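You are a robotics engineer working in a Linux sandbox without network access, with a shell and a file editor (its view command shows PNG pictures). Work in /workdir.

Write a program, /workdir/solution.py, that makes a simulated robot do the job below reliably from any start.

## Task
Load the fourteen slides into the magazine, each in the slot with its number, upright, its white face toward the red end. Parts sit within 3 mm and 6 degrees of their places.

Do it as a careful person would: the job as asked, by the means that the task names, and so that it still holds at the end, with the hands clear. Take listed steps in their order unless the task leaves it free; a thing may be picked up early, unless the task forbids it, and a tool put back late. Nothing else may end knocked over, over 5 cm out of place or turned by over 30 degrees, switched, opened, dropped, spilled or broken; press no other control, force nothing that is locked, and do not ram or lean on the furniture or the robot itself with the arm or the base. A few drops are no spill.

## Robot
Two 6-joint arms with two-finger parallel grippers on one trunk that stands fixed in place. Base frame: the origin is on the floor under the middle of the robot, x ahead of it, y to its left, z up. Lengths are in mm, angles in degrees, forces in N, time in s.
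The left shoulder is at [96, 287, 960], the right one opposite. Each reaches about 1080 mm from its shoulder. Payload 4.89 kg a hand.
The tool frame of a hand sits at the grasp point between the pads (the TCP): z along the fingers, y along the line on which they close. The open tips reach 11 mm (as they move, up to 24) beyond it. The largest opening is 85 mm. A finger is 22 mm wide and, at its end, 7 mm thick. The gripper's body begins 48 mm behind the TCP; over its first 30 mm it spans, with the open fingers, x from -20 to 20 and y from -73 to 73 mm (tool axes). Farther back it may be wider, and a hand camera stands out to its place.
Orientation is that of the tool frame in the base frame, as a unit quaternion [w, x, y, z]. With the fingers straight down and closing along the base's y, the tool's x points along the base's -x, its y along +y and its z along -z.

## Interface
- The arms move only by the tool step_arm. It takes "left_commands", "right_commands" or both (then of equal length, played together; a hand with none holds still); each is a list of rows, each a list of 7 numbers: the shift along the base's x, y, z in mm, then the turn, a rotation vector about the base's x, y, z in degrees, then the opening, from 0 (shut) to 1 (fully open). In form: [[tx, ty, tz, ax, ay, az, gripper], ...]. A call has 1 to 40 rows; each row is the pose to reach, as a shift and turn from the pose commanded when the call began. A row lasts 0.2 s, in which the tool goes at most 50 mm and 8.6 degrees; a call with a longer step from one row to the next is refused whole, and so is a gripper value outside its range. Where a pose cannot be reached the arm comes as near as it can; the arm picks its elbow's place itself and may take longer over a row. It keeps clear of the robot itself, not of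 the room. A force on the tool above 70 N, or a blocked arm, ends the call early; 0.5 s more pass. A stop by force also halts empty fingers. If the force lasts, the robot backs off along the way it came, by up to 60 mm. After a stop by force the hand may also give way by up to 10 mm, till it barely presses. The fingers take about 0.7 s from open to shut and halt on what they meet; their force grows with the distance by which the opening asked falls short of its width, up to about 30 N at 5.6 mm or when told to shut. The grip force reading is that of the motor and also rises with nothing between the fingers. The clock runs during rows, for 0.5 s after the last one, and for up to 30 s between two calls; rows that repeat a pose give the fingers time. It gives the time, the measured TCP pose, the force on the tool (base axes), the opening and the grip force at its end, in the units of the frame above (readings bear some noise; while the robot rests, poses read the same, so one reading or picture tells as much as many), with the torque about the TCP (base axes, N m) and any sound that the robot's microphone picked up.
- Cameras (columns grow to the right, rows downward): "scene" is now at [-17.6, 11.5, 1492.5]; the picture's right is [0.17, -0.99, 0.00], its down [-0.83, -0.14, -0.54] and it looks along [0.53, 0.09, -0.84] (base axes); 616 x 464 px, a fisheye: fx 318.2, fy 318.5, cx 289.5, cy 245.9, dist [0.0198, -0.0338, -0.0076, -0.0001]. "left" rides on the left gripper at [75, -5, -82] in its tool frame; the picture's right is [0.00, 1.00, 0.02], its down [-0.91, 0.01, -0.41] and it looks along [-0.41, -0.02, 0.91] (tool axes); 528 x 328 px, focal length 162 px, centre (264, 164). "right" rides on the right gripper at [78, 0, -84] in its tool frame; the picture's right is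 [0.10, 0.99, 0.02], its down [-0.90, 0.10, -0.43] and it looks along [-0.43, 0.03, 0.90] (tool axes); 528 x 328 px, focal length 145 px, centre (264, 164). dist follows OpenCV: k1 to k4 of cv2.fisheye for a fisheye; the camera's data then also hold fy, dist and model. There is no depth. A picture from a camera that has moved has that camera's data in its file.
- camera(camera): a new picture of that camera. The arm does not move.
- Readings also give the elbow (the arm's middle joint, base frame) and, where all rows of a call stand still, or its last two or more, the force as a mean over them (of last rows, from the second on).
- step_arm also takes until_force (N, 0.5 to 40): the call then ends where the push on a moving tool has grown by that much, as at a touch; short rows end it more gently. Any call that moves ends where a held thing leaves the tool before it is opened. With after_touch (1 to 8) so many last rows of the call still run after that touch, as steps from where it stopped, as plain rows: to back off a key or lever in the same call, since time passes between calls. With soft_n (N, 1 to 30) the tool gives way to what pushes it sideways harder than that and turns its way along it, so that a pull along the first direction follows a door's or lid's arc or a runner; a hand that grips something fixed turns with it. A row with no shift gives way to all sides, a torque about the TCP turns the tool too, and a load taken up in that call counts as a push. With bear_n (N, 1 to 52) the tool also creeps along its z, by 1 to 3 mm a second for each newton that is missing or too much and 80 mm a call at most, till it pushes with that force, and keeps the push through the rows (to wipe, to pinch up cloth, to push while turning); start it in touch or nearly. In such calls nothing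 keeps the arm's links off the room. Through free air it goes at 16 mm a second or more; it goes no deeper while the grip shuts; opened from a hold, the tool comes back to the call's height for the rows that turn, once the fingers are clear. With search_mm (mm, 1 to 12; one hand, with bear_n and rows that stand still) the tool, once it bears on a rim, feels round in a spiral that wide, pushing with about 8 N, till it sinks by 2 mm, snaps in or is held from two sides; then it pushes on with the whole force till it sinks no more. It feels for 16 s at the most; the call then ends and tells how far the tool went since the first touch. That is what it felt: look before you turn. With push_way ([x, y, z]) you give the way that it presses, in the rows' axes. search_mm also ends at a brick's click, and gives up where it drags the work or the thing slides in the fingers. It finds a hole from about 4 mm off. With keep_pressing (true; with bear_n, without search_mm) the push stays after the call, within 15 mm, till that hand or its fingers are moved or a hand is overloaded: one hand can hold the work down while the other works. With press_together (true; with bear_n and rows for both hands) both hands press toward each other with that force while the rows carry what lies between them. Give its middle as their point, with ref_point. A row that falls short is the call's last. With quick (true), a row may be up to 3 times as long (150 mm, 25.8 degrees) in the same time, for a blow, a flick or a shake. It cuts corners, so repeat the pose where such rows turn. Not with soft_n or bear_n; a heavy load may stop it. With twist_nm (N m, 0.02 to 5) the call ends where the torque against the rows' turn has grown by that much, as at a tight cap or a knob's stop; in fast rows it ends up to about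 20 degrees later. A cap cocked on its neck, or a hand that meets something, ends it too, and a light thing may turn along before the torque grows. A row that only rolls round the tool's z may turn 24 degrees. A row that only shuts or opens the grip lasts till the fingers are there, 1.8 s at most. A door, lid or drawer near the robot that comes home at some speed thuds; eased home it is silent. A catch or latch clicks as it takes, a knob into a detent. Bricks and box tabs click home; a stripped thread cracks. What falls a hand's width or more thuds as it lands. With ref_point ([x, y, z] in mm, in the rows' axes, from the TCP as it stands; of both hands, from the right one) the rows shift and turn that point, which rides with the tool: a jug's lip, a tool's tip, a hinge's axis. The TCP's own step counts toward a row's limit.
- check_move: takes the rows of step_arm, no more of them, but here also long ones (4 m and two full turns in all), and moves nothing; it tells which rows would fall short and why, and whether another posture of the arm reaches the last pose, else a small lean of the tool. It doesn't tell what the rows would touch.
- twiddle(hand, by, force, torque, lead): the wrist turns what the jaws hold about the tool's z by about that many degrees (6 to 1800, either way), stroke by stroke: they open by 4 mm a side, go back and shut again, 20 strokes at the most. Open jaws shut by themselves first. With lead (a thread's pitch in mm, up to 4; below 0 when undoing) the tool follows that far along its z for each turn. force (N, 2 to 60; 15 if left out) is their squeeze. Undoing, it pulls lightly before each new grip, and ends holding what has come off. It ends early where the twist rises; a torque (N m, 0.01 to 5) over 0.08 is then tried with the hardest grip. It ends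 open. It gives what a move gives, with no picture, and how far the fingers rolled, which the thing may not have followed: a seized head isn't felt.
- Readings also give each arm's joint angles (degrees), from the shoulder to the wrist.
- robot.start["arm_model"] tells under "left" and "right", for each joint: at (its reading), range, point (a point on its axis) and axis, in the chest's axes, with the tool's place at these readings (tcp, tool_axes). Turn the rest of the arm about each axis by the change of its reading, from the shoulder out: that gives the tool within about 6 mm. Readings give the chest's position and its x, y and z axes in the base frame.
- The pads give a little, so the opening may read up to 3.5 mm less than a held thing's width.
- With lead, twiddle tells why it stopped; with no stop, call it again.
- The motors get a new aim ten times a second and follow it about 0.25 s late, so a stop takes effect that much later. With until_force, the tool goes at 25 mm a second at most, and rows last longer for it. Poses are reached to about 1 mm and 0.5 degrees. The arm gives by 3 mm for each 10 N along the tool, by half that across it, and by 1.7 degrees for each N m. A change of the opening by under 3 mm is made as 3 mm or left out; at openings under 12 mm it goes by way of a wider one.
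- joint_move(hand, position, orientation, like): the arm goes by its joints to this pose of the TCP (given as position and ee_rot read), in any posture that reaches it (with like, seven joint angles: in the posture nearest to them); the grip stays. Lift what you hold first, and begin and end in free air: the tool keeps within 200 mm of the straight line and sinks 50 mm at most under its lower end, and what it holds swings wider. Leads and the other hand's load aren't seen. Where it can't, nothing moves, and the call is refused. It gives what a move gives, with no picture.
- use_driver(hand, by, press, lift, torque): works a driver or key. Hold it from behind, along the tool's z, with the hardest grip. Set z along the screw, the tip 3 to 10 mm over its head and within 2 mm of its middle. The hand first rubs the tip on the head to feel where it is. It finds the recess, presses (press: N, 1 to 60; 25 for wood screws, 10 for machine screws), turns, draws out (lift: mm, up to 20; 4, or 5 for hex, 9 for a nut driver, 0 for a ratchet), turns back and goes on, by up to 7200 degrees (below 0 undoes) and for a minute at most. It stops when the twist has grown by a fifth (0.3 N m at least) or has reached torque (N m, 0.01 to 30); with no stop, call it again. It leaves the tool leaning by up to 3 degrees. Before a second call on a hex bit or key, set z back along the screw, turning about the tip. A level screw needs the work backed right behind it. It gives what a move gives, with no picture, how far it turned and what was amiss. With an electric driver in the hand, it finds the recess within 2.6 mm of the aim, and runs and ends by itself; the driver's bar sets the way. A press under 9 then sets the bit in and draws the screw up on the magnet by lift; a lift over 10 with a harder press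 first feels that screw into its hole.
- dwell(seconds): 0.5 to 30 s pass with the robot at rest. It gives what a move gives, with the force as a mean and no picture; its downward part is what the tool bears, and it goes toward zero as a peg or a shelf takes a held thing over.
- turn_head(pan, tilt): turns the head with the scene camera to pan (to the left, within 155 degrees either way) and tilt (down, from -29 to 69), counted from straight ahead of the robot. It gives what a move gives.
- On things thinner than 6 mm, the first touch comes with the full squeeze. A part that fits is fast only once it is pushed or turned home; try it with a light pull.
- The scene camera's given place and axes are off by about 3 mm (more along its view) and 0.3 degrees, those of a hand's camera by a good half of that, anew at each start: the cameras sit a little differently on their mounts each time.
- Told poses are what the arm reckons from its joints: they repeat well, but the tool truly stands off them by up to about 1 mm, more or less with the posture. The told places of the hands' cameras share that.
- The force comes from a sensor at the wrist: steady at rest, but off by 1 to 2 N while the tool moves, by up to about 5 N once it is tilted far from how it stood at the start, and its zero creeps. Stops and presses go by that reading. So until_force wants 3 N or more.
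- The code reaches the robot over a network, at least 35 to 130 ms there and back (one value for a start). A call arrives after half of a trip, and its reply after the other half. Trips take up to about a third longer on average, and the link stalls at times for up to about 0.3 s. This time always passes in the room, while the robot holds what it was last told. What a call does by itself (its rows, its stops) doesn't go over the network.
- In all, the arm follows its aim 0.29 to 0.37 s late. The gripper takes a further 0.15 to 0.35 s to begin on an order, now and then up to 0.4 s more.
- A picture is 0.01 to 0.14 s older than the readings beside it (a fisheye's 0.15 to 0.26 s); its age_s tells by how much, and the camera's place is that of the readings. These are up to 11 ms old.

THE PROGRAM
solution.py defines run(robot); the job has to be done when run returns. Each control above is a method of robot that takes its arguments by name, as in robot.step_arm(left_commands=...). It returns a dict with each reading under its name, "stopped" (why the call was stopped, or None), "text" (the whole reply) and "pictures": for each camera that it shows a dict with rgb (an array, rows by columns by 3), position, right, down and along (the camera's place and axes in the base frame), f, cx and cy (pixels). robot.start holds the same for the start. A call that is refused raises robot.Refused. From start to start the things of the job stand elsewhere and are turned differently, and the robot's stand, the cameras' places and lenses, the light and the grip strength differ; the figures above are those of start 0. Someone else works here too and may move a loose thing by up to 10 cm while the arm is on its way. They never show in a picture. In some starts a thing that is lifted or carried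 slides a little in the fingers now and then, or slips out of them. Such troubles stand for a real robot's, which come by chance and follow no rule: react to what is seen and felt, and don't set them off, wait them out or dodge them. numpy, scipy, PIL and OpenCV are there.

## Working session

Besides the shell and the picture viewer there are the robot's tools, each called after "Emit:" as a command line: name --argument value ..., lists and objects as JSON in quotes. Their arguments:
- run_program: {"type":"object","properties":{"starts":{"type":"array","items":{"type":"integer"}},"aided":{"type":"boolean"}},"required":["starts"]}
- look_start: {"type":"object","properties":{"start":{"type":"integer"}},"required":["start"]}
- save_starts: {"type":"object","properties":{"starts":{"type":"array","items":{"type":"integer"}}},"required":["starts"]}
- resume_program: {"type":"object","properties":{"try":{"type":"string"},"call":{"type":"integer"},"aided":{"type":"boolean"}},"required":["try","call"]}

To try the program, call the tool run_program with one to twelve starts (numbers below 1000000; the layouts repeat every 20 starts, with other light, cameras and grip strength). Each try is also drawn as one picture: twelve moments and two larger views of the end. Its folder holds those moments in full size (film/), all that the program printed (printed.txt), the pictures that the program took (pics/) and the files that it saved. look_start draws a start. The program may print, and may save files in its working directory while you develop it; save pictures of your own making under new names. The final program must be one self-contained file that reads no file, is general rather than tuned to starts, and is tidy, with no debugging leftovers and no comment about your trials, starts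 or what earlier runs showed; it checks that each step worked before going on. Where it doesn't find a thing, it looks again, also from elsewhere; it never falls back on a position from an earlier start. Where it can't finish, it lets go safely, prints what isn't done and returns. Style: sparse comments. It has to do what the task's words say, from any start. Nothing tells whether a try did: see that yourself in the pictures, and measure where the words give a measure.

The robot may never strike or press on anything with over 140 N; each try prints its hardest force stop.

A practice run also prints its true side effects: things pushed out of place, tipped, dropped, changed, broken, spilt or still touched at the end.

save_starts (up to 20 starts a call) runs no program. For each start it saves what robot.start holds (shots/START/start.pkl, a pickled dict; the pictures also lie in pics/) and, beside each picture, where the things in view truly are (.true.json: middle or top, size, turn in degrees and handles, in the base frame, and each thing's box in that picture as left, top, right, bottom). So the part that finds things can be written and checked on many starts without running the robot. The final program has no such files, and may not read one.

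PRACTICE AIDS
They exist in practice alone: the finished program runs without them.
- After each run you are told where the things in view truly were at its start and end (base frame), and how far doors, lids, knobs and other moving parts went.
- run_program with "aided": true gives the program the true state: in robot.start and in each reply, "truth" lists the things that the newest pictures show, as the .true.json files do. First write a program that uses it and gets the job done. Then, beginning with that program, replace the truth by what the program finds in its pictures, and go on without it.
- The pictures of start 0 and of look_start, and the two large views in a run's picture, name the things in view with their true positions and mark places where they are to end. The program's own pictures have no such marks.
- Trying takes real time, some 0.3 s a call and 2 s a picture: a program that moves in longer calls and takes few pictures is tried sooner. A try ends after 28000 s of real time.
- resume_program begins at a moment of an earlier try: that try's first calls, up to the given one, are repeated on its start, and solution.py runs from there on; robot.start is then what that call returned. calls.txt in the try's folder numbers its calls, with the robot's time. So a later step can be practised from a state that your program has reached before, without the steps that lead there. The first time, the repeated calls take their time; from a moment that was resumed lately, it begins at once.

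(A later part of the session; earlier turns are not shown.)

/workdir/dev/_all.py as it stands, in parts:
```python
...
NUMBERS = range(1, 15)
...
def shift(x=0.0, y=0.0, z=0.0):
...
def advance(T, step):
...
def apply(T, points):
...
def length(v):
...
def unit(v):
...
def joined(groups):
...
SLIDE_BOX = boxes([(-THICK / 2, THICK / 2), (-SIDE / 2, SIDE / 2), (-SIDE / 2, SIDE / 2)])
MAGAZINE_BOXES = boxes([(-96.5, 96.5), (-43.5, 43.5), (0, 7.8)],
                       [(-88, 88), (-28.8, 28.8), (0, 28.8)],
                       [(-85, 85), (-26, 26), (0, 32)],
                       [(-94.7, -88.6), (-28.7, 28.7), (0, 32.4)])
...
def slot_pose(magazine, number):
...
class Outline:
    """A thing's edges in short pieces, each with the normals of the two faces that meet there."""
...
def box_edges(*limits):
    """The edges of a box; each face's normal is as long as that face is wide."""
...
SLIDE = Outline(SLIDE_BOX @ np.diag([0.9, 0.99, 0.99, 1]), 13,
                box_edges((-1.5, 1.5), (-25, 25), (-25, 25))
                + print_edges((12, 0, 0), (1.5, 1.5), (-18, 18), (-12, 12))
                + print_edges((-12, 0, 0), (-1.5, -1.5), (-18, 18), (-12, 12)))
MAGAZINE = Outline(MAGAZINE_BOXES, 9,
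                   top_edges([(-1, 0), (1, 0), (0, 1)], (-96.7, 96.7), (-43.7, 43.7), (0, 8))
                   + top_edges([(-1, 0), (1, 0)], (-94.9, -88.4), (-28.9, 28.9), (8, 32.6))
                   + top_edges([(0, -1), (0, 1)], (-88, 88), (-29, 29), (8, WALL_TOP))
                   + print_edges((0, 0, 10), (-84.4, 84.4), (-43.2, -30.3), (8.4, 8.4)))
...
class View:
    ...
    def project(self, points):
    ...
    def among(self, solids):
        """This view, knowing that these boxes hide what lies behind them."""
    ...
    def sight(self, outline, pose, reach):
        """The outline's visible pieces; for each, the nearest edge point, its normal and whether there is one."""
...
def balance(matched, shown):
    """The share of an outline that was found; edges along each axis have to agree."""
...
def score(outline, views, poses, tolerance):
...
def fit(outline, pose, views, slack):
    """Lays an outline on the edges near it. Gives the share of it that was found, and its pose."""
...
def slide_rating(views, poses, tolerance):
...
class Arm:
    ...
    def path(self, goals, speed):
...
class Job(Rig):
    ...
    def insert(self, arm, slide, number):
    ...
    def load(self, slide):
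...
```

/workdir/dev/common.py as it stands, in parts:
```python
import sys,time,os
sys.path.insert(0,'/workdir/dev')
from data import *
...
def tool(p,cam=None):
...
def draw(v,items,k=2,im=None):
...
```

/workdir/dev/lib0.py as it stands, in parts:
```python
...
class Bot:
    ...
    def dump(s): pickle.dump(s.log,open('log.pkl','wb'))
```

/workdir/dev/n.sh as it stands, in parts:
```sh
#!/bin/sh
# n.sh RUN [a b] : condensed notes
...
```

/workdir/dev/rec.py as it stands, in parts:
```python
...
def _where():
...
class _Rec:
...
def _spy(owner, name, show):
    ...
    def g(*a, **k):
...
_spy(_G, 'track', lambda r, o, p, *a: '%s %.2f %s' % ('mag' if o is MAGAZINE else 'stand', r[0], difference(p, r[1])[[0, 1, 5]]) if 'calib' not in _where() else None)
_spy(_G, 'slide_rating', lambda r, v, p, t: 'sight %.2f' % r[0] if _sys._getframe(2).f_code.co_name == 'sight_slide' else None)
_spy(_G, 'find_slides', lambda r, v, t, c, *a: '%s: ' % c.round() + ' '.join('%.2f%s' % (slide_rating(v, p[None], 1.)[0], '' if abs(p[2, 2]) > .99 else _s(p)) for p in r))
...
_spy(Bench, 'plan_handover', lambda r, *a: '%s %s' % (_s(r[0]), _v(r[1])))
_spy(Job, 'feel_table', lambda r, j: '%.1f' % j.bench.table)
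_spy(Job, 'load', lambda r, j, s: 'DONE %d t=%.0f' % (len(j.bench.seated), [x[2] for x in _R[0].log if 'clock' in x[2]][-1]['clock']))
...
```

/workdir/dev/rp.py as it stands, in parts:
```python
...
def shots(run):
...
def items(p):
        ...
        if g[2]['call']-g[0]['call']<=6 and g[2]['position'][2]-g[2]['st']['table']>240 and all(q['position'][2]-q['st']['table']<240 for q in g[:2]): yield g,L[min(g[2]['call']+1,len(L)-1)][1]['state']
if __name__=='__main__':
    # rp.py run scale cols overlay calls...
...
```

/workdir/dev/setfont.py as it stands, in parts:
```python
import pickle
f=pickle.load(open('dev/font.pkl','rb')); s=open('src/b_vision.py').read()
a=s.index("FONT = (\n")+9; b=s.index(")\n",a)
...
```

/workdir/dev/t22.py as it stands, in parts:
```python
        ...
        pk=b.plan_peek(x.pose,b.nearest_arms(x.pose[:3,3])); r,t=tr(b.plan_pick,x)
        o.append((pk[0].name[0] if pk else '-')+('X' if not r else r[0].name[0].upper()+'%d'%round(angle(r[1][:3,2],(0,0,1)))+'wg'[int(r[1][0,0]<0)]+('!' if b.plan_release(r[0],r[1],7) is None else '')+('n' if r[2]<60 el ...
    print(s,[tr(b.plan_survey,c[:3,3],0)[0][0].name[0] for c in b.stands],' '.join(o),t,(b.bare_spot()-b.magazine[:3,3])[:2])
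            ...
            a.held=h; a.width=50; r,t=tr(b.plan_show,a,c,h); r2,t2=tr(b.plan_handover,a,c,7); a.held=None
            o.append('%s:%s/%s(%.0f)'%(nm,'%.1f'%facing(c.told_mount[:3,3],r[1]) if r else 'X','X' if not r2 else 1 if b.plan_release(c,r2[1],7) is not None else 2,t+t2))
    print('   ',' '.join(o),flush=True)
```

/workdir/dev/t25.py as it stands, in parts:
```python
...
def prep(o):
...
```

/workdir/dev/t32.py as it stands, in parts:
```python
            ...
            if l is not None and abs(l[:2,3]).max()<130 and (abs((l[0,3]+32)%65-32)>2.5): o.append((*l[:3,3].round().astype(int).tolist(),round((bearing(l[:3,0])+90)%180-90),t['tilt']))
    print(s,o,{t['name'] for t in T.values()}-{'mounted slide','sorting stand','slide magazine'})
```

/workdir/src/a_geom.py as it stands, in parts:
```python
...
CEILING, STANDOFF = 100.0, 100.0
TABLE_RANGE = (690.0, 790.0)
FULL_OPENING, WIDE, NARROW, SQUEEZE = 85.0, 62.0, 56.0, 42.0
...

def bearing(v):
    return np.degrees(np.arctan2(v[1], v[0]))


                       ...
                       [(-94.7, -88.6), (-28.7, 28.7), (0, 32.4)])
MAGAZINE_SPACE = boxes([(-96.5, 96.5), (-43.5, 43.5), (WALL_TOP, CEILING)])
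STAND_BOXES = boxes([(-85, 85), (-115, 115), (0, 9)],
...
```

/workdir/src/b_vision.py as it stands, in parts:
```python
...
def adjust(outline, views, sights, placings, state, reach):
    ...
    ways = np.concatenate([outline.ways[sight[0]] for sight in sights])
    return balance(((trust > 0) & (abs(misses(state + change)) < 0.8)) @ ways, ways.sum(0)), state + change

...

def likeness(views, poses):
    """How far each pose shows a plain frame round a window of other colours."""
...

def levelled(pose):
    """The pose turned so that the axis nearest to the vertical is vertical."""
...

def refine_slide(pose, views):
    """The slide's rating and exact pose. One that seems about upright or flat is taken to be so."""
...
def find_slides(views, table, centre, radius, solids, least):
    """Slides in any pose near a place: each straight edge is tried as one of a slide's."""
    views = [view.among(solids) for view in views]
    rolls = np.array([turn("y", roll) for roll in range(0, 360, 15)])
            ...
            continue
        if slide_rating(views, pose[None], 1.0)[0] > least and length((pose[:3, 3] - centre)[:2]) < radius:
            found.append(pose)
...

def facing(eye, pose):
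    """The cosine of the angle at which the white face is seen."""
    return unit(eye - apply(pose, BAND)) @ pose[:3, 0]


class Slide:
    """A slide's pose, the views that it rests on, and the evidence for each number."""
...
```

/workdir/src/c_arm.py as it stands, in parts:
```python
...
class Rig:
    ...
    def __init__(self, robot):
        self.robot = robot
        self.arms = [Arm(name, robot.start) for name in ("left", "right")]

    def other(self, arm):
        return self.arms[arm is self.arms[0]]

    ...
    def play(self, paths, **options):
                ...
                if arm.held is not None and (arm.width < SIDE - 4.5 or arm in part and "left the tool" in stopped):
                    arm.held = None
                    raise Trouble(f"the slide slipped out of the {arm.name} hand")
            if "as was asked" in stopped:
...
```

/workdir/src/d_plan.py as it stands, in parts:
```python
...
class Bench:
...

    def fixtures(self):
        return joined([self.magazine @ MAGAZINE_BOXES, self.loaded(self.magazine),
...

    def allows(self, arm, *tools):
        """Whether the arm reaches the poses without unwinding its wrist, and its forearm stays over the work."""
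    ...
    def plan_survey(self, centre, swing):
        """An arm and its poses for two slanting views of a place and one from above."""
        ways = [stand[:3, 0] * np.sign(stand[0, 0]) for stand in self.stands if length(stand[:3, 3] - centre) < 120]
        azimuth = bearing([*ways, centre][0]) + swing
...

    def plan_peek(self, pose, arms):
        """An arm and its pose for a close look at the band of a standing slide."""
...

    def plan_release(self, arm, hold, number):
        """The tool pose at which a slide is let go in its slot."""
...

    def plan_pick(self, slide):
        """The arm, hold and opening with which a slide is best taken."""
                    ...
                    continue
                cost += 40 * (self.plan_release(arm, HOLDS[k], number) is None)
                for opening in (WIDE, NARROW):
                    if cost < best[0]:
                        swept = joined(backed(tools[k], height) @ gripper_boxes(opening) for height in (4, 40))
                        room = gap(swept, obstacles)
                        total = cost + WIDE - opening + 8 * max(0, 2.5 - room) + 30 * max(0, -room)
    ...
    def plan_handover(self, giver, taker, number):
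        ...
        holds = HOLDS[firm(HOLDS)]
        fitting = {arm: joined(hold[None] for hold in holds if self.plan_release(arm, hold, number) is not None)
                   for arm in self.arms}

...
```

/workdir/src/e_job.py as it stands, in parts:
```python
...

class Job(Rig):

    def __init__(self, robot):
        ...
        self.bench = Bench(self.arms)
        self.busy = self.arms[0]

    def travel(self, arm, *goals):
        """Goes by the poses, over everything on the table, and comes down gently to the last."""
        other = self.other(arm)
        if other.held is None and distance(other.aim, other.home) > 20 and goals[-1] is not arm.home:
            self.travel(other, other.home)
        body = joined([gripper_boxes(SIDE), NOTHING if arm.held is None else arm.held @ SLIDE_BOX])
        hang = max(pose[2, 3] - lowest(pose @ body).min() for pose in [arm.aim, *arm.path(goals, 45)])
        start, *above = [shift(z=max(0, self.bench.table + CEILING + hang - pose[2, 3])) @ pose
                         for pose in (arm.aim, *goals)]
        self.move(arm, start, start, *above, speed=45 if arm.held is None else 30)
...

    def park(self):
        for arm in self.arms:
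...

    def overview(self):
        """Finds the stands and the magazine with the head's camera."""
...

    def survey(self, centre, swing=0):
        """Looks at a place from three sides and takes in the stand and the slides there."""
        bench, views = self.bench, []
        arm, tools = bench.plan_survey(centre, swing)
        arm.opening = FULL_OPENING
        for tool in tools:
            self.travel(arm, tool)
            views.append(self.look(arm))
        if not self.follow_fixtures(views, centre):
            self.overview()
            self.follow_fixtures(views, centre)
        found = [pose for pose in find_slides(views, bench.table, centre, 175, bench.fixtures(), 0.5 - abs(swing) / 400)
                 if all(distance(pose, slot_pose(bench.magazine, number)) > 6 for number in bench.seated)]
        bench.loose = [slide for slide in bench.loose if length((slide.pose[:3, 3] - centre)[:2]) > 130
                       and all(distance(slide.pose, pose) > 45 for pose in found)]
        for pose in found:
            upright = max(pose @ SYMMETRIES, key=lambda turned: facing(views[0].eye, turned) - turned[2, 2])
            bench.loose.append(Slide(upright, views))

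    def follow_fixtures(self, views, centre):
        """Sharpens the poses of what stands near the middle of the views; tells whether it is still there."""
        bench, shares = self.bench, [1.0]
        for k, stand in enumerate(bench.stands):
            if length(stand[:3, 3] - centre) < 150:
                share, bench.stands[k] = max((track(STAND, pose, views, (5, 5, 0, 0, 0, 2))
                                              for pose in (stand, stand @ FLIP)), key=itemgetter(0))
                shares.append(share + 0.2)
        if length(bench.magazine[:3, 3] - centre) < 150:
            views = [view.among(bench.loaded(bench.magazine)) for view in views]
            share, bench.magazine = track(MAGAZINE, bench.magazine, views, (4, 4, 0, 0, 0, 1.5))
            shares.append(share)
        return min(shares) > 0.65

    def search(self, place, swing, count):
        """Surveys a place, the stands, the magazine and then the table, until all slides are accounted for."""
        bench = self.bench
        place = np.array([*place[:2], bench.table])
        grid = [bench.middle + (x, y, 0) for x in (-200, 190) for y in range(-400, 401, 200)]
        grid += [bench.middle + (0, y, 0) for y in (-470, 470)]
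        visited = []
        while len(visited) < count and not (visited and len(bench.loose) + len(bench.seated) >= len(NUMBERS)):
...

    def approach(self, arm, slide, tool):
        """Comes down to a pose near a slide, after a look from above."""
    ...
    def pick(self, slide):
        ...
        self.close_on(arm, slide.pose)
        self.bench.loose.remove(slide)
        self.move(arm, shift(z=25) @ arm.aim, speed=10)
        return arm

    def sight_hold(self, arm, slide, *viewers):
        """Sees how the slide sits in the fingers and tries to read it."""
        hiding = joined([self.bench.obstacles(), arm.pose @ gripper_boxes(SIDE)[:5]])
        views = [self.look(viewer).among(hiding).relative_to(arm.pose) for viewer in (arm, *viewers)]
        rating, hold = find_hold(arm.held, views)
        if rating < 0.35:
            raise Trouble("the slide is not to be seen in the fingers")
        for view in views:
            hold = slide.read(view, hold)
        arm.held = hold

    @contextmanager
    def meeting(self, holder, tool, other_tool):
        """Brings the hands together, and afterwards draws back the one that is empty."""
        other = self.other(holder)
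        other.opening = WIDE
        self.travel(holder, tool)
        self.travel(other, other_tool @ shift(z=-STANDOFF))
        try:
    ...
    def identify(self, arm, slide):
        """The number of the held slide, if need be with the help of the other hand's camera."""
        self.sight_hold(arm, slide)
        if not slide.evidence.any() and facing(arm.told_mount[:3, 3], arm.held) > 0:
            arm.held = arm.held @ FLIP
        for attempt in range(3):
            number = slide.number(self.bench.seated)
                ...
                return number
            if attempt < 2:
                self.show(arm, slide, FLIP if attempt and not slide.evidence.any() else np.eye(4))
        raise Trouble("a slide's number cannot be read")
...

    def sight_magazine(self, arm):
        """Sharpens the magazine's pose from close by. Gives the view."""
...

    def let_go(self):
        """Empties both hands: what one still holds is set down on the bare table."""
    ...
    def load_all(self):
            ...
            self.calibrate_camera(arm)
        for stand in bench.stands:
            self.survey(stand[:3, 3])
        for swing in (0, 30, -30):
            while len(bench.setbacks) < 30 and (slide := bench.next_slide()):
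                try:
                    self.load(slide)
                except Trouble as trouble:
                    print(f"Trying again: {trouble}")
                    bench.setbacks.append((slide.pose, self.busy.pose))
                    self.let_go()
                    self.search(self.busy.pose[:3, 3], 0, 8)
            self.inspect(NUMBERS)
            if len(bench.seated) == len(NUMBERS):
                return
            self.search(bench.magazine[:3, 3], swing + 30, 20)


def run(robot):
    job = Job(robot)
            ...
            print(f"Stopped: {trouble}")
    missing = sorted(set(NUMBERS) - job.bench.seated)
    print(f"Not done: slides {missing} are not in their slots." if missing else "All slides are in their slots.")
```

View /workdir/m1.png

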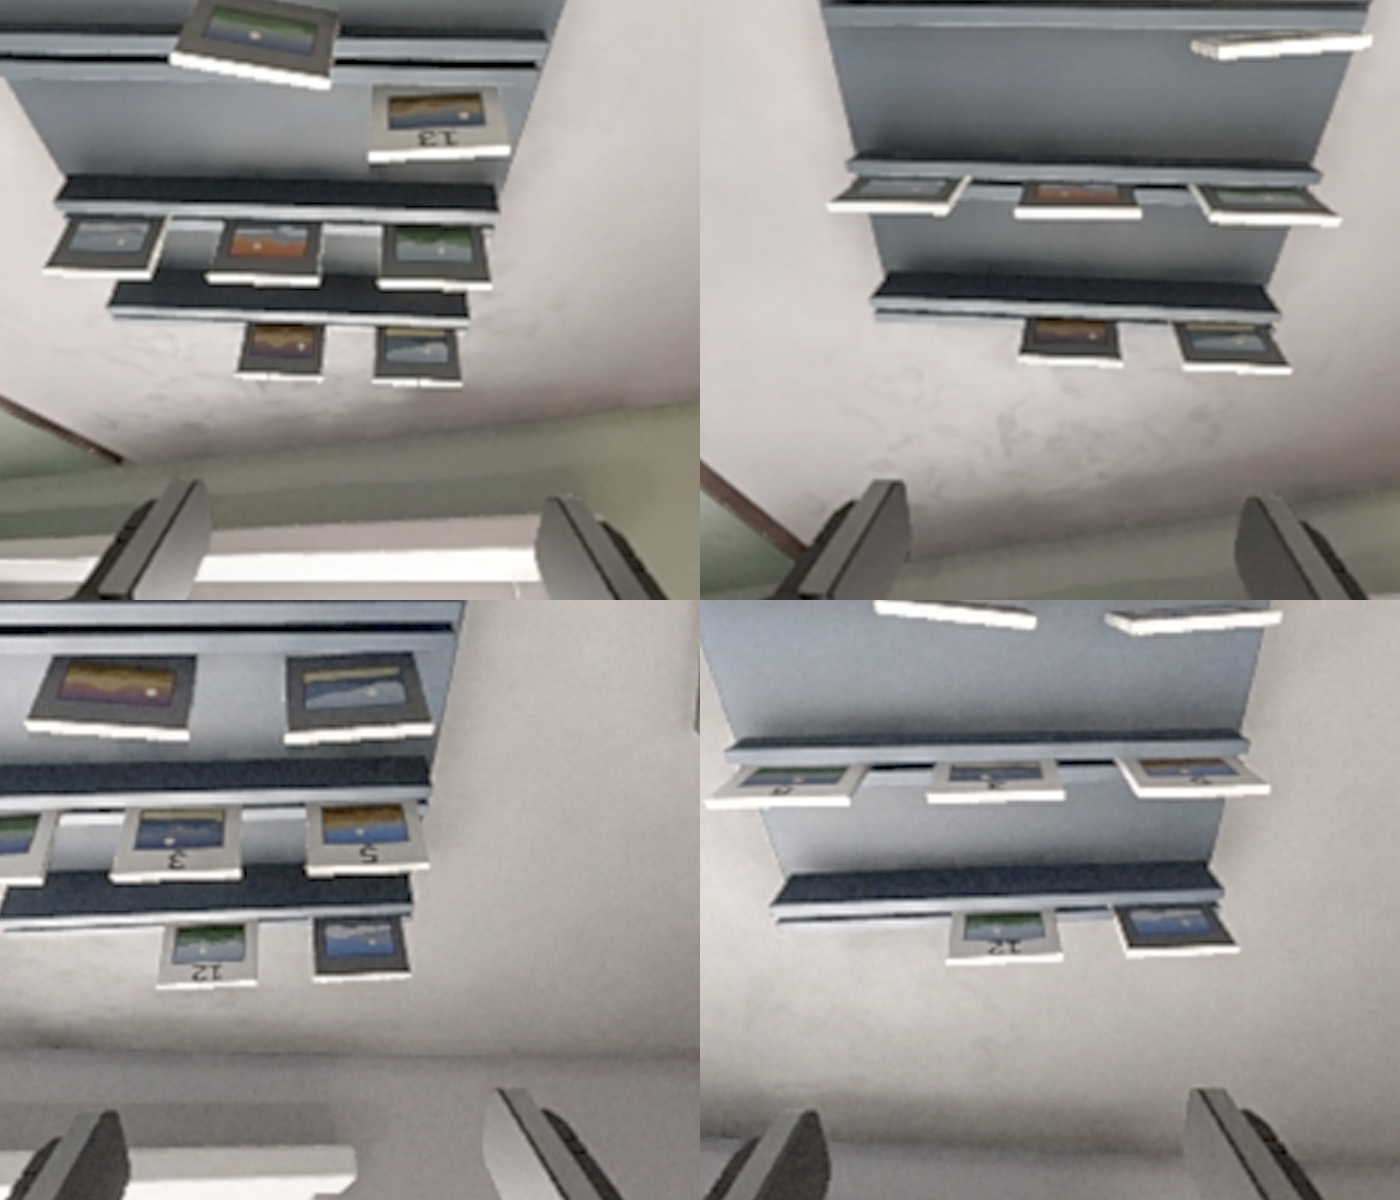

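```bash
cd /workdir && cat > dev/t33.py <<'EOF'
from rp import *
def mv(p):
    st=p['st']; h=st['held'][p['cam']=='right']
    return vw(p).among(joined([slot_pose(st['mag'],n)@SLIDE_BOX for n in st['seated']]+([tool(p)@h@SLIDE_BOX] if h is not None else [])))
if __name__=='__main__':
  ims=[]
  for c in (327,381,485,173):
    p=shots('013_start41')[c]; v=mv(p); s,T=fit(MAGAZINE,p['st']['mag'],[v],(.5,1.5,0,0,0,.5))
    seen,found,nr,ok=v.sight(MAGAZINE,T,1.5); q=v.project(apply(T,MAGAZINE.middles[seen])); m=((q-found)*nr).sum(1)
    im=draw(v,[],3)
    for a,o,e in zip(q,ok,m): cv2.circle(im,tuple(((a+.5)*3).astype(int)),2,(0,255,0) if o and abs(e)<.8 else (255,0,0) if o else (0,0,255),-1)
    x,y=(q.mean(0)*3).astype(int); im=np.pad(im,((300,300),(350,350),(0,0)))[y+50:y+550,x+50:x+650].copy(); cv2.putText(im,'%.2f'%s,(5,20),0,.7,(255,255,0)); ims.append(im)
  grid(ims,2,gamma=.7)
EOF
python dev/t33.py
```

```text
(no output)
```

View /workdir/m1.png

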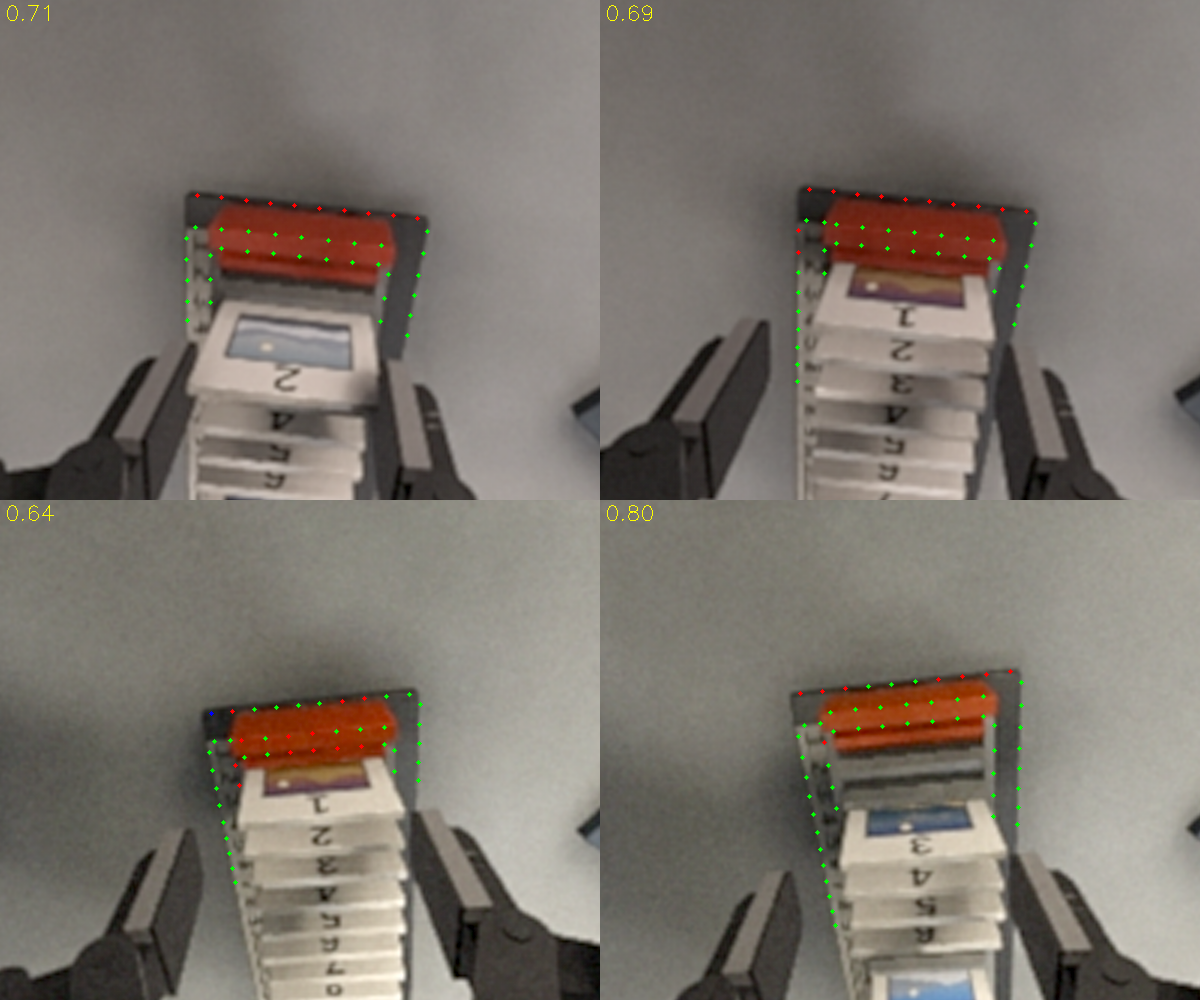

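```bash
cd /workdir && cat > dev/t34.py <<'EOF'
from t33 import *
rg=np.random.default_rng(0); A=[];B=[]
def meas(p,M):
    p=dict(p,st=dict(p['st'],mag=M)); v=mv(p); s,T=fit(MAGAZINE,M,[v],(.5,1.5,0,0,0,.5))
    seen,found,nr,ok=v.sight(MAGAZINE,T,1.5); m=((v.project(apply(T,MAGAZINE.middles[seen]))-found)*nr).sum(1); w=MAGAZINE.ways[seen]
    return [s,balance((ok&(abs(m)<1.5))@w,w.sum(0))]+[score(MAGAZINE,[v],T[None],t)[0] for t in(1,1.5,2.)]
for run in('013_start2','013_start41','013_start20'):
    for c,p in shots(run).items():
        if p['tag'].endswith('sight_magazine') and c<1000:
            M=p['st']['mag']; A.append(meas(p,M))
            for _ in range(3): d=unit(rg.normal(size=2))*rg.uniform(6,60); B.append(meas(p,advance(M,[*d,0,0,0,rg.normal()*4])))
print(len(A)); print(np.percentile(A,[0,1,5,50],axis=0)); print(np.percentile(B,[50,90,95,99,100],axis=0))
EOF
python dev/t34.py
```

```text
123
[[0.64 0.85 0.61 0.64 0.66]
 [0.7  0.85 0.63 0.7  0.73]
 [0.78 0.88 0.69 0.73 0.75]
 [0.9  0.94 0.78 0.84 0.87]]
[[0.28 0.4  0.21 0.25 0.28]
 [0.5  0.71 0.42 0.51 0.57]
 [0.61 0.77 0.5  0.6  0.67]
 [0.72 0.89 0.64 0.72 0.78]
 [0.88 0.93 0.69 0.76 0.8 ]]
```

```bash
cd /workdir && cat > dev/t35.py <<'EOF'
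from t25 import *
import t8
D=pickle.load(open('dev/surv013.pkl','rb'))
def cases():
    for r,cam,V,T,S,c,tr in t8.groups():
        if length(T[:3,3]-c)<100: yield V,T,tr,60
    for o in D[:150]:
        V,st,c,tr=prep(o); d=length(st['mag'][:3,3]-c)
        if d<100: yield V,st['mag'],[t for p in o['pics'] for t in p['truth'] if t['name']=='mounted slide'],d
TOP=Outline(SLIDE.solids,7,box_edges((-1.5,1.5),(-25,25),(-25,25)))
A=[];B=[]
for V,M,tr,d in cases():
    occ={n for n in NUMBERS for t in tr if length(slot_pose(M,n)[:3,3]-t['centre'])<5}
    for n in NUMBERS:
        W=[v.among(joined([M@MAGAZINE_BOXES]+[slot_pose(M,k)@SLIDE_BOX for k in occ-{n}])) for v in V]; q=slot_pose(M,n)
        P=np.array([q@shift(x) for x in(-1,0,1)])
        (A if n in occ else B).append([score(SLIDE,W,P,1.).max(),score(TOP,W,P,1.).max(),score(TOP,W,P,.7).max(),fit(TOP,q,W,(1,1,.5,1,1,1))[0],slide_rating(W,P,1.).max()])
print(len(A),len(B)); print(np.percentile(A,[0,2,10,50],axis=0)); print(np.percentile(B,[50,90,98,100],axis=0))
EOF
python dev/t35.py
```

```text
144 304
[[0.22 0.19 0.13 0.47 0.  ]
 [0.55 0.5  0.41 0.54 0.  ]
 [0.72 0.74 0.62 0.81 0.  ]
 [0.79 0.82 0.75 0.91 0.37]]
[[0.49 0.49 0.4  0.62 0.19]
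 [0.56 0.6  0.5  0.73 0.25]
 [0.62 0.64 0.55 0.79 0.29]
 [0.69 0.67 0.59 0.87 0.33]]
```

```bash
cd /workdir && sort runs/013_start20/printed.txt | uniq -c | sort -rn; python - <<'EOF'
import sys; sys.path.insert(0,'/workdir/dev')
from rp import *
last=None
for c,p in shots('013_start20').items():
    for t in p['truth']:
        if t['name']=='slide magazine':
            k=(*t['centre'],t['yaw'])
            if last is None or abs(np.subtract(k,last)).max()>1.5: print(c,p['tag'],k); last=k
EOF
dev/n.sh 013_start20 1205 1228
```

```text
      7 Trying again: a slide is not where it was seen
      7 Trying again: a second slide reads 7
      6 Looking elsewhere: a place is out of the hands' sight
      4 Trying again: the slide is not to be seen in the fingers
      4 Trying again: a second slide reads 8
      2 Trying again: the right hand did not get hold of the slide
      2 Trying again: a slide's number cannot be read
      2 Trying again: a second slide reads 13
      1 Trying again: the magazine is not where it was seen
      1 Trying again: no handover brings the slide upright
      1 Not done: slides [1, 2, 4, 7, 8, 11, 12, 13, 14] are not in their slots.
      1 Looking elsewhere: the arms would meet
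3 overview (772.0, 113.0, 756.0, -178.0)
1126 identify/sight_hold (768.0, 114.0, 768.0, -177.0)
1130 identify/show/sight_hold (760.0, 113.0, 756.0, -177.0)
1206 find_hold 0.63 d[-0.1  0.1 -1.  -0.3 -0.1 -0.1] n=2 
1206 read_band 1 0.97 0.79 
1208 plan_handover [581.  92.  85.] n[ 0.5  0.4 -0.8] z[-0.5 -0.7 -0.6] [ 0.   0.  36.5  0.   0.   0. ] 
1215 find_hold 0.81 d[ 0.2 -0.   0.4  0.   0.   0.1] n=2 
1215 read_band 1 0.98 0.88 
1221 find_hold 0.73 d[-0.2 -0.1  0.1 -0.1 -0.6  0. ] n=2 
1221 read_band 1 0.98 0.86 
1221 read_band 5 0.85 0.85 
1225 fit mag 0.69 [0.9 0.2 0.1] 
1225 TROUBLE load the magazine is not where it was seen
1228 STOP let_go/feel (left hand)
```

```bash
cd /workdir && mkdir -p old && cp -r src old/src013 && cat > dev/ed.py <<'EOF'
def sub(f,a,b,n=1):
    f='/workdir/'+f; s=open(f).read(); assert s.count(a)==n,(s.count(a),a); open(f,'w').write(s.replace(a,b))
def between(f,a,b,new):
    f='/workdir/'+f; s=open(f).read(); assert s.count(a)==1,(s.count(a),a); i=s.index(a); j=s.index(b,i+1) if b else len(s); open(f,'w').write(s[:i]+new+s[j:])
A,B,C,D,E='src/a_geom.py','src/b_vision.py','src/c_arm.py','src/d_plan.py','src/e_job.py'
EOF
python - <<'EOF'
import sys; sys.path.insert(0,'/workdir/dev')
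from ed import *
sub(A,'''MAGAZINE_SPACE =''','''DIVIDERS = boxes(*[[(x - 3, x + 3), (-28, 28), (0, 28)] for x in SLOT_PITCH * np.arange(-7, 8)])
MAGAZINE_SPACE =''')
sub(B,'''    return balance(((trust > 0) & (abs(misses(state + change)) < 0.8)) @ ways, ways.sum(0)), state + change''',
'''    return balance(trust / (1 + (misses(state + change) / 1.3) ** 4) @ ways, ways.sum(0)), state + change''')
between(B,'def likeness(','def levelled(','''def likeness(views, poses, credit=0.0):
    """How far each pose shows a plain frame round a coloured window. What is hidden counts with the credit."""
    frame = [(y, z) for y in (-21.5, 21.5) for z in (-18, -8, 0, 8, 18)] + list(product((-12, 12), (-18.5, 18.5)))
    spots = np.array(frame + list(product((-13, 0, 13), (-8, 0, 8))))
    border, window = np.split(np.arange(len(spots)), [len(frame)])
    agreed = shown = 0.0
    for view in views:
        slant = (poses[:, :3, 0] * unit(view.eye - poses[:, :3, 3])).sum(1, keepdims=True)
        middles = poses[:, :3, 3] + poses[:, :3, 0] * np.sign(slant) * THICK / 2
        points = middles[:, None] + spots @ poses[:, :3, 1:3].swapaxes(1, 2)
        cells = np.clip(2 * view.project(points) + 1, 0, 2 * view.size - 1).astype(int)
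        colours = np.log(view.doubled[cells[..., 1], cells[..., 0]].clip(0) + 30)
        visible = view.shows(points)
        ranked = np.sort(np.where(visible[..., None], colours, 9)[:, border], axis=1)
        colours -= ranked[np.arange(len(poses)), visible[:, border].sum(1) // 2, None]
        light = colours.mean(2)
        tint = length(colours - light[..., None])
        alike = 1 / (1 + ((light / 0.06) ** 2 + (tint / 0.05) ** 2) ** 2)
        weights = visible * np.clip(4 * abs(slant) - 0.6, 0, 1)
        cues = (alike, border), (1 - alike, window), (tint / 0.04, window)
        agreed += np.array([(weights * cue)[:, part].mean(1) for cue, part in cues])
        shown += np.array([weights[:, part].mean(1) for _, part in cues])
    hidden = np.maximum(0.45 * len(views) - shown, 0)
    return np.minimum((agreed + credit * hidden) / (shown + hidden), 1).prod(0)


def slide_rating(views, poses, tolerance, credit=0.0):
    return score(SLIDE, views, poses, tolerance) * np.sqrt(likeness(views, poses, credit))


''')
between(B,'def refine_slide(','    views = [view.among(solids)','''def refine_slide(pose, views, credit=0.0):
    """The slide's rating and exact pose. One that seems about upright or flat is taken to be so."""
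    rate = partial(slide_rating, views, credit=credit)
    results = [(1.0, fit(SLIDE, pose, views, (2, 2, 2, 4, 4, 4))[1])]
    if abs(pose[2, :3]).max() > 0.93:
        start = polish(rate, levelled(pose), (2, 2, 2, 0, 0, 3), (1.5, 1.2, 1.0), 80)[1]
        results.append((1.12, fit(SLIDE, start, views, (2, 2, 2, 0, 0, 3))[1]))
    return max(((bonus * rate(pose[None], 1.0)[0], pose) for bonus, pose in results), key=itemgetter(0))


def find_slides(views, table, centre, radius, solids, rests):
    """Slides in any pose near a place: each straight edge is tried as one of a slide's."""
''')
sub(B,'''        if slide_rating(views, pose[None], 1.0)[0] > least and length((pose[:3, 3] - centre)[:2]) < radius:''',
'''        if slide_rating(views, pose[None], 1.0)[0] > 0.38 and within(pose, centre, radius) and rests(pose, found):''')
sub(B,'''axis=0)




def facing''','''axis=0)


def facing''')
sub(A,'''def bearing(v):''','''def within(pose, place, radius):
    return length(pose[:2, 3] - place[:2]) < radius


def bearing(v):''')
sub(C,'''("left", "right")]

''','''("left", "right")]
        self.busy = self.arms[0]

''')
sub(C,'''                    arm.held = None
''','''                    arm.held, self.busy = None, arm
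''')
between(D,'    def fixtures(self):','    def allows(','''    def loaded(self, without=None):
        return joined(slot_pose(self.magazine, number) @ SLIDE_BOX for number in self.seated - {without})

    def fixtures(self):
        return joined([self.magazine @ MAGAZINE_BOXES, self.loaded(), *[stand @ STAND_BOXES for stand in self.stands]])

    def obstacles(self, without=None):
        return joined([self.fixtures(), *[slide.pose @ SLIDE_BOX for slide in self.loose if slide is not without]])

    def rests(self, pose, others):
        """Whether a slide can be at rest in this pose: on something, and not inside what is in the magazine."""
        box, bearers = pose @ SLIDE_BOX, joined([self.obstacles(), *[other @ SLIDE_BOX for other in others]])
        return (min(lowest(box)[0] - self.table, gap(box, bearers)) < 6
                and gap(box, joined([self.magazine @ DIVIDERS, self.loaded()])) > -2.5)

    def occupied(self, slot, views):
        """Whether the views show a slide's edges over a slot."""
        hiding = joined([self.magazine @ MAGAZINE_BOXES, self.loaded(slot)])
        poses = np.array([slot_pose(self.magazine, slot) @ shift(x) for x in (-1, 0, 1)])
        return score(SLIDE, [view.among(hiding) for view in views], poses, 1.0).max() > 0.66

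    def nearest_arms(self, place):
        """The arms with empty hands."""
        return sorted((arm for arm in self.arms if arm.held is None),
                      key=lambda arm: -arm.side * (place[1] - self.middle[1]))

''')
between(D,'        ways = [stand','    def plan_peek','''        def first(arm, azimuth, *stances):
            tools = [eye_pose(arm, centre, azimuth, *stance) for stance in stances]
            return [tool for tool in tools if self.allows(arm, tool)][:1]

        ways = [stand[:3, 0] * np.sign(stand[0, 0]) for stand in self.stands if within(stand, centre, 150)]
        ahead = bearing([*ways, centre][0]) + swing
        for arm in self.nearest_arms(centre):
            slanting = [tool for offset in (-25, 25, 0, -55, 55, -90, 90)
                        for tool in first(arm, ahead + offset, (165, 220, 22), (125, 200, 12), (165, 220, 45))]
            steep = first(arm, bearing(centre - arm.base),
                          (30, 250, 0), (50, 250, 20), (100, 250, 35), (200, 250, 45), (-70, 250, 0))
            if len(slanting) >= 2 and steep:
                return arm, slanting[:2] + steep
        raise Trouble("a place is out of the hands' sight")

''')
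between(D,'    def plan_release(','    def plan_pick','''    def fits(self, arm, hold, slot, lift=120):
        """Whether the arm can put a slide that it holds so into a slot, with reach to spare for the lift."""
        tool = shift(z=release_height(hold)) @ slot_pose(self.magazine, slot) @ inv(hold)
        return (release_height(hold) < 14 and self.allows(arm, tool, shift(z=lift) @ tool)
                and gap(tool @ gripper_boxes(WIDE)[4:], self.fixtures()) > lift / 20)

    def plan_stopover(self, arm):
        """A free slot in which the held slide can wait for a better grip, and the way round."""
        def neighbours(slot):
            return len(self.seated & {slot - 1, slot + 1})

        for slot, face in product(sorted(set(NUMBERS) - self.seated, key=neighbours), SYMMETRIES[:2]):
            if neighbours(slot) < 2 and self.fits(arm, arm.held @ face, slot):
                return slot, face
        return None

''')
sub(D,'40 * (self.plan_release(arm, HOLDS[k], number) is None)','40 * (not self.fits(arm, HOLDS[k], number))')
sub(D,'if self.plan_release(arm, hold, number) is not None)\n                   for arm','if self.fits(arm, hold, number)) for arm')
sub(D,'''                        swept = joined(backed(tools[k], height) @ gripper_boxes(opening) for height in (4, 40))
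''','''                        swept = joined(backed(tools[k], height) @ gripper_boxes(width)
                                       for height, width in ((4, SIDE - 4), (4, opening), (40, opening)))
''')
between(E,'        self.busy = self.arms[0]\n','        body = ','''
    def travel(self, arm, *goals):
        self.park(self.other(arm))
        self.busy = arm
        self.cross(arm, *goals)

    def cross(self, arm, *goals):
        """Goes by the poses, over everything on the table, and comes down gently to the last."""
''')
between(E,'    def park(self):','    def overview','''    def park(self, *arms):
        for arm in arms or self.arms:
            if distance(arm.aim, arm.home) > 20:
                self.cross(arm, arm.home)

''')
between(E,'    def survey(self','    def approach','''    def survey(self, centre, swing=0):
        """Looks at a place from three sides and takes in what is there."""
        bench, views = self.bench, []
        arm, tools = bench.plan_survey(centre, swing)
        arm.opening = FULL_OPENING
        for tool in tools:
            self.travel(arm, tool)
            views.append(self.look(arm))
        if not self.follow_fixtures(views, centre):
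            self.overview()
            self.follow_fixtures(views, centre)
        bench.loose = [slide for slide in bench.loose if not within(slide.pose, centre, 130)]
        if within(bench.magazine, centre, 130):
            self.inspect([slot for slot in NUMBERS if bench.occupied(slot, views) != (slot in bench.seated)])
        for pose in find_slides(views, bench.table, centre, 175, bench.obstacles(), bench.rests):
            upright = max(pose @ SYMMETRIES, key=lambda turned: facing(views[0].eye, turned) - turned[2, 2])
            bench.loose.append(Slide(upright, views))

    def follow_fixtures(self, views, centre):
        """Sharpens the poses of what stands near the middle of the views; tells whether it is still there."""
        bench, shares = self.bench, [1.0]
        for k, stand in enumerate(bench.stands):
            if within(stand, centre, 150):
                share, bench.stands[k] = max((track(STAND, pose, views, (5, 5, 0, 0, 0, 2))
                                              for pose in (stand, stand @ FLIP)), key=itemgetter(0))
                shares.append(share + 0.2)
        if within(bench.magazine, centre, 150):
            views = [view.among(bench.loaded()) for view in views]
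            share, bench.magazine = track(MAGAZINE, bench.magazine, views, (4, 4, 0, 0, 0, 1.5))
            shares.append(share)
        return min(shares) > 0.7

    def search(self, place, swing, count):
        """Surveys a place, the stands, the magazine and then the table, until all slides are accounted for."""
        bench = self.bench
        place = np.array([*place[:2], bench.table])
        grid = [bench.middle + (x, y, 0) for x in (-200, 190) for y in range(-400, 401, 200)]
        grid += [bench.middle + (0, y, 0) for y in (-470, 470)]
        visited = []
        while len(visited) < count and not (visited and len(bench.loose) + len(bench.seated) >= len(NUMBERS)):
            groups = [place], [pose[:3, 3] for pose in (*bench.stands, bench.magazine)], grid
            areas = [area for group in groups for area in sorted(group, key=lambda area: length(area - place))
                     if all(length(area - done) > 50 for done in visited)]
            if not areas:
                return
            visited.append(areas[0])
            attempt(self.survey, areas[0], swing)

    def sight_slide(self, arm, slide):
        """Makes sure that the slide is still there, sharpens its pose and tries to read it."""
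        hiding = self.bench.obstacles(slide)
        view = self.look(arm).among(hiding)
        _, pose = refine_slide(slide.pose, [view, *[old.among(hiding) for old in slide.views]], credit=0.7)
        if slide_rating([view], pose[None], 2.0, credit=0.7)[0] < 0.3:
            raise Trouble("a slide is not where it was seen")
        slide.views = [*slide.views, view]
        slide.pose = slide.read(view, pose)

''')
sub(E,'''class Job(Rig):
''','''def attempt(step, *arguments):
    """Runs a step and tells whether it worked."""
    try:
        step(*arguments)
    except Trouble as trouble:
        print(f"Setback: {trouble}")
        return False
    return True


class Job(Rig):
''')
between(E,'        self.bench.loose.remove(slide)','    @contextmanager','''        self.bench.loose.remove(slide)
        self.move(arm, shift(z=25) @ arm.aim, speed=10)
        if self.sight_hold(arm, slide) < 0.2:
            self.feel(arm, shift(z=-25) @ arm.aim)
            arm.held = None
            raise Trouble("what was lifted does not look like a slide")
        return arm

    def sight_hold(self, arm, slide, *viewers):
        """Sees how the slide sits in the fingers and tries to read it. Gives the rating."""
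        hiding = joined([self.bench.obstacles(), arm.pose @ gripper_boxes(SIDE)[:5]])
        views = [self.look(viewer).among(hiding).relative_to(arm.pose) for viewer in (arm, *viewers)]
        rating, hold = find_hold(arm.held, views)
        if rating > 0.3:
            arm.held = hold
        for view in views:
            arm.held = slide.read(view, arm.held)
        return rating

''')
sub(E,'self.travel(other, other_tool @','self.cross(other, other_tool @')
sub(E,'''        self.sight_hold(arm, slide)
        if not slide.evidence.any() and facing''','''        if not slide.evidence.any() and facing''')
sub(E,'''        for attempt in range(3):''','''        for looks in range(3):''')
sub(E,'''            if attempt < 2:
                self.show(arm, slide, FLIP if attempt and''','''            if looks < 2:
                self.show(arm, slide, FLIP if looks and''')
between(E,'    def sight_magazine','    def let_go','''    def sight_magazine(self, arm, view):
        """Sharpens the magazine's pose from close by. Gives the share of its outline that was found."""
        bench = self.bench
        hiding = joined([bench.loaded(), NOTHING if arm.held is None else arm.pose @ arm.held @ SLIDE_BOX])
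        share, magazine = fit(MAGAZINE, bench.magazine, [view.among(hiding)], (0.5, 1.5, 0, 0, 0, 0.5))
        if share > IN_PLACE:
            bench.magazine = magazine
        return share

    def line_up(self, arm, slide, slot, face):
        """Brings the slide over a slot from the magazine's side."""
        bench = self.bench
        for least in (IN_PLACE, IN_PLACE, 0.55):
            above = shift(z=64) @ slot_pose(bench.magazine, slot) @ face @ inv(arm.held)
            aside = np.copysign(80, apply(inv(bench.magazine), arm.aim[:3, 3])[1])
            beside = shift(*bench.magazine[:3, 1] * aside) @ above
            there = distance(arm.aim, above) < 60
            self.travel(arm, beside if bench.allows(arm, beside, above) and not there else above, above)
            if self.sight_magazine(arm, self.look(arm)) > least:
                self.sight_hold(arm, slide)
                return
            self.survey(bench.magazine[:3, 3])
        raise Trouble("the magazine is not where it was seen")

    def insert(self, arm, slide, slot, face=np.eye(4)):
        bench = self.bench
        for offsets in (((0, 0), (0, 1.1), (0, -1.1)), ((0, 0), (0, 2), (0, -2), (2.5, 0), (-2.5, 0))):
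            self.line_up(arm, slide, slot, face)
            seat = slot_pose(bench.magazine, slot) @ face
            for k, offset in enumerate(offsets):
                goal = shift(*bench.magazine[:2, :2] @ offset, release_height(arm.held)) @ seat @ inv(arm.held)
                lifted = shift(z=5 if k else 0) @ arm.aim
                self.move(arm, lifted, shift(z=lifted[2, 3] - goal[2, 3]) @ goal, speed=10)
                self.feel(arm, goal)
                short = arm.pose[2, 3] - goal[2, 3]
                if short < 2.5 and self.sight_magazine(arm, self.look(arm)) > 0.55:
                    arm.held, slide.pose, slide.views = None, seat, []
                    self.grip(arm, WIDE)
                    return
                if not 2.5 < short < 18:
                    break
        raise Trouble(f"the slide does not go into slot {slot}")

    def inspect(self, slots):
        """Reads slides in the magazine; only those that show the right number at the right place count as seated."""
        bench = self.bench
        for slot in slots:
            arms = [arm for arm in (self.busy, self.other(self.busy)) if arm.held is None]
            plan = bench.plan_peek(slot_pose(bench.magazine, slot), arms)
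            if plan is None:
                continue
            arm, tool = plan
            arm.opening = WIDE
            self.travel(arm, tool)
            view = self.look(arm)
            share = self.sight_magazine(arm, view)
            seat = slot_pose(bench.magazine, slot)
            match = read_band(view, seat)
            bench.loose = [slide for slide in bench.loose if distance(slide.pose, seat) > 6]
            if match[NUMBERS.index(slot)] > max(0.72, match.max() - 0.04):
                bench.seated.add(slot)
            elif share < 0.55:
                raise Trouble("the magazine is not where it was seen")
            else:
                bench.seated.discard(slot)
                if bench.occupied(slot, [view]):
                    bench.loose.append(Slide(seat, [view]))

    def load(self, slide):
        bench = self.bench
        self.examine(slide)
        arm = self.pick(slide)
        number = self.identify(arm, slide)
        self.inspect(bench.seated & {number})
        if number in bench.seated:
            raise Trouble(f"a second slide reads {number}")
        for regrips in range(5):
            if bench.fits(arm, arm.held, number, lift=55):
                break
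            if not regrips and (stopover := bench.plan_stopover(arm)):
                self.insert(arm, slide, *stopover)
                bench.loose.append(slide)
                arm = self.pick(slide)
            else:
                arm = self.hand_over(arm, slide, number)
        else:
            raise Trouble(f"slide {number} does not come upright")
        self.insert(arm, slide, number)
        bench.seated.add(number)
        self.inspect([number])
        if number not in bench.seated:
            raise Trouble(f"slide {number} is not seen in its slot")

''')
between(E,'        for stand in bench.stands:\n            self.survey','    missing = ','''        for stand in bench.stands:
            attempt(self.survey, stand[:3, 3])
        for swing in (20, -20, 45, -45, 0):
            while len(bench.setbacks) < 40 and (slide := bench.next_slide()):
                if not attempt(self.load, slide):
                    bench.setbacks.append((slide.pose, self.busy.pose))
                    attempt(self.let_go)
                    self.search(self.busy.pose[:3, 3], 0, 8)
            self.search(bench.magazine[:3, 3], swing, 20)
            if attempt(self.inspect, NUMBERS) and len(bench.seated) == len(NUMBERS):
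                return


def run(robot):
    job = Job(robot)
    for step in (job.load_all, job.let_go, job.park):
        attempt(step)
''')
sub(A,'TABLE_RANGE =','IN_PLACE = 0.72\nTABLE_RANGE =')
sub('dev/rec.py',"lambda r, v, p, t: 'sight","lambda r, v, p, t, *a: 'sight")
sub('dev/rec.py',"_spy(Job, 'feel_table'","_spy(Bench, 'plan_stopover', lambda r, *a: r and '%d %d' % (r[0], r[1][0, 0]))\n_spy(Job, 'survey', lambda *a: None)\n_spy(Job, 'inspect', lambda r, j, s: '%s seated %d loose %d' % (s, len(j.bench.seated), len(j.bench.loose)) if len(s) and 'survey' in _where() or len(s) > 1 else None)\n_spy(Job, 'feel_table'")
sub('dev/t22.py',"'!' if b.plan_release(r[0],r[1],7) is None else ''","'' if b.fits(r[0],r[1],7) else '!'")
sub('dev/t22.py',"b.plan_release(c,r2[1],7) is not None","b.fits(c,r2[1],7)")
EOF
cat > dev/t36.py <<'EOF'
# finder test on survey pickles: t36.py file part
from t25 import *
import t8
def mkb(st):
    b=Bench([]); b.table=st['table']; b.magazine=st['mag']; b.stands=st['stands']; b.seated=st['seated']; return b
if __name__=='__main__':
    D=pickle.load(open(sys.argv[1],'rb')); k=int(sys.argv[2]); T=[];G=[];M=[]
    for i,o in list(enumerate(D))[:120][k::2]:
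        V,st,c,tr=prep(o); b=mkb(st); F=find_slides(V,b.table,c,175,b.obstacles(),b.rests); W=[v.among(b.obstacles()) for v in V]
        for q in F:
            d=min([length(q[:3,3]-t['centre']) for t in tr],default=99); r=slide_rating(W,q[None],1.)[0]
            T.append(r) if d<8 else G.append((i,round(r,2),round(d),t8.crops(V,q,'%d r%.2f d%.0f'%(i,r,d))))
        M+=[i for t in tr if length((t['centre']-c)[:2])<130 and min([length(q[:3,3]-t['centre']) for q in F],default=99)>8]
    print(len(T),'ghosts',[(g[0],float(g[1]),g[2]) for g in G],'missed',M); pickle.dump([g[3] for g in G],open(f'/tmp/g{k}.pkl','wb'))
EOF
export OMP_NUM_THREADS=1 OPENBLAS_NUM_THREADS=1; time (python dev/t36.py dev/surv013.pkl 0 & python dev/t36.py dev/surv013.pkl 1; wait); python -c "
import sys; sys.path.insert(0,'dev')
from common import *
grid(sum([pickle.load(open(f'/tmp/g{k}.pkl','rb')) for k in (0,1)],[])[:24],3,gamma=.7)"
```

```text
102 ghosts [(5, 0.4, 190), (9, 0.48, 162), (9, 0.43, 160), (9, 0.42, 127), (13, 0.49, 22), (17, 0.38, 138), (17, 0.39, 137), (23, 0.4, 145), (39, 0.39, 144), (39, 0.38, 140), (45, 0.66, 8), (55, 0.42, 31), (55, 0.41, 30), (69, 0.41, 131), (71, 0.39, 29), (89, 0.38, 135), (93, 0.68, 132), (95, 0.41, 28), (101, 0.62, 119), (101, 0.47, 101), (105, 0.41, 10), (109, 0.43, 128), (109, 0.4, 134), (109, 0.44, 16), (111, 0.41, 28)] missed [15, 15, 15, 15, 15, 19, 27, 47, 47, 47, 47, 47, 79, 79, 79, 79, 79, 87, 87, 87, 87, 87]
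91 ghosts [(2, 0.6, 103), (2, 0.42, 97), (4, 0.46, 13), (12, 0.58, 10), (18, 0.39, 76), (28, 0.55, 16), (34, 0.66, 10), (36, 0.56, 16), (36, 0.56, 14), (36, 0.42, 123), (36, 0.38, 30), (42, 0.6, 18), (42, 0.57, 13), (46, 0.41, 13), (50, 0.43, 89), (72, 0.56, 9), (76, 0.63, 8), (76, 0.62, 132), (88, 0.44, 30), (98, 0.38, 143), (114, 0.45, 20), (118, 0.57, 11)] missed [4, 10, 10, 10, 10, 10, 22, 22, 22, 22, 30, 30, 30, 30, 30, 34, 38, 38, 38, 38, 38, 42, 54, 54, 54, 54, 54, 62, 62, 62, 62, 62, 70, 70, 70, 70, 70, 96, 96, 96, 96, 96, 104, 104, 104, 104, 104, 112, 112, 112, 112, 112]
real	2m59.339s
user	5m40.565s
sys	0m8.676s
```

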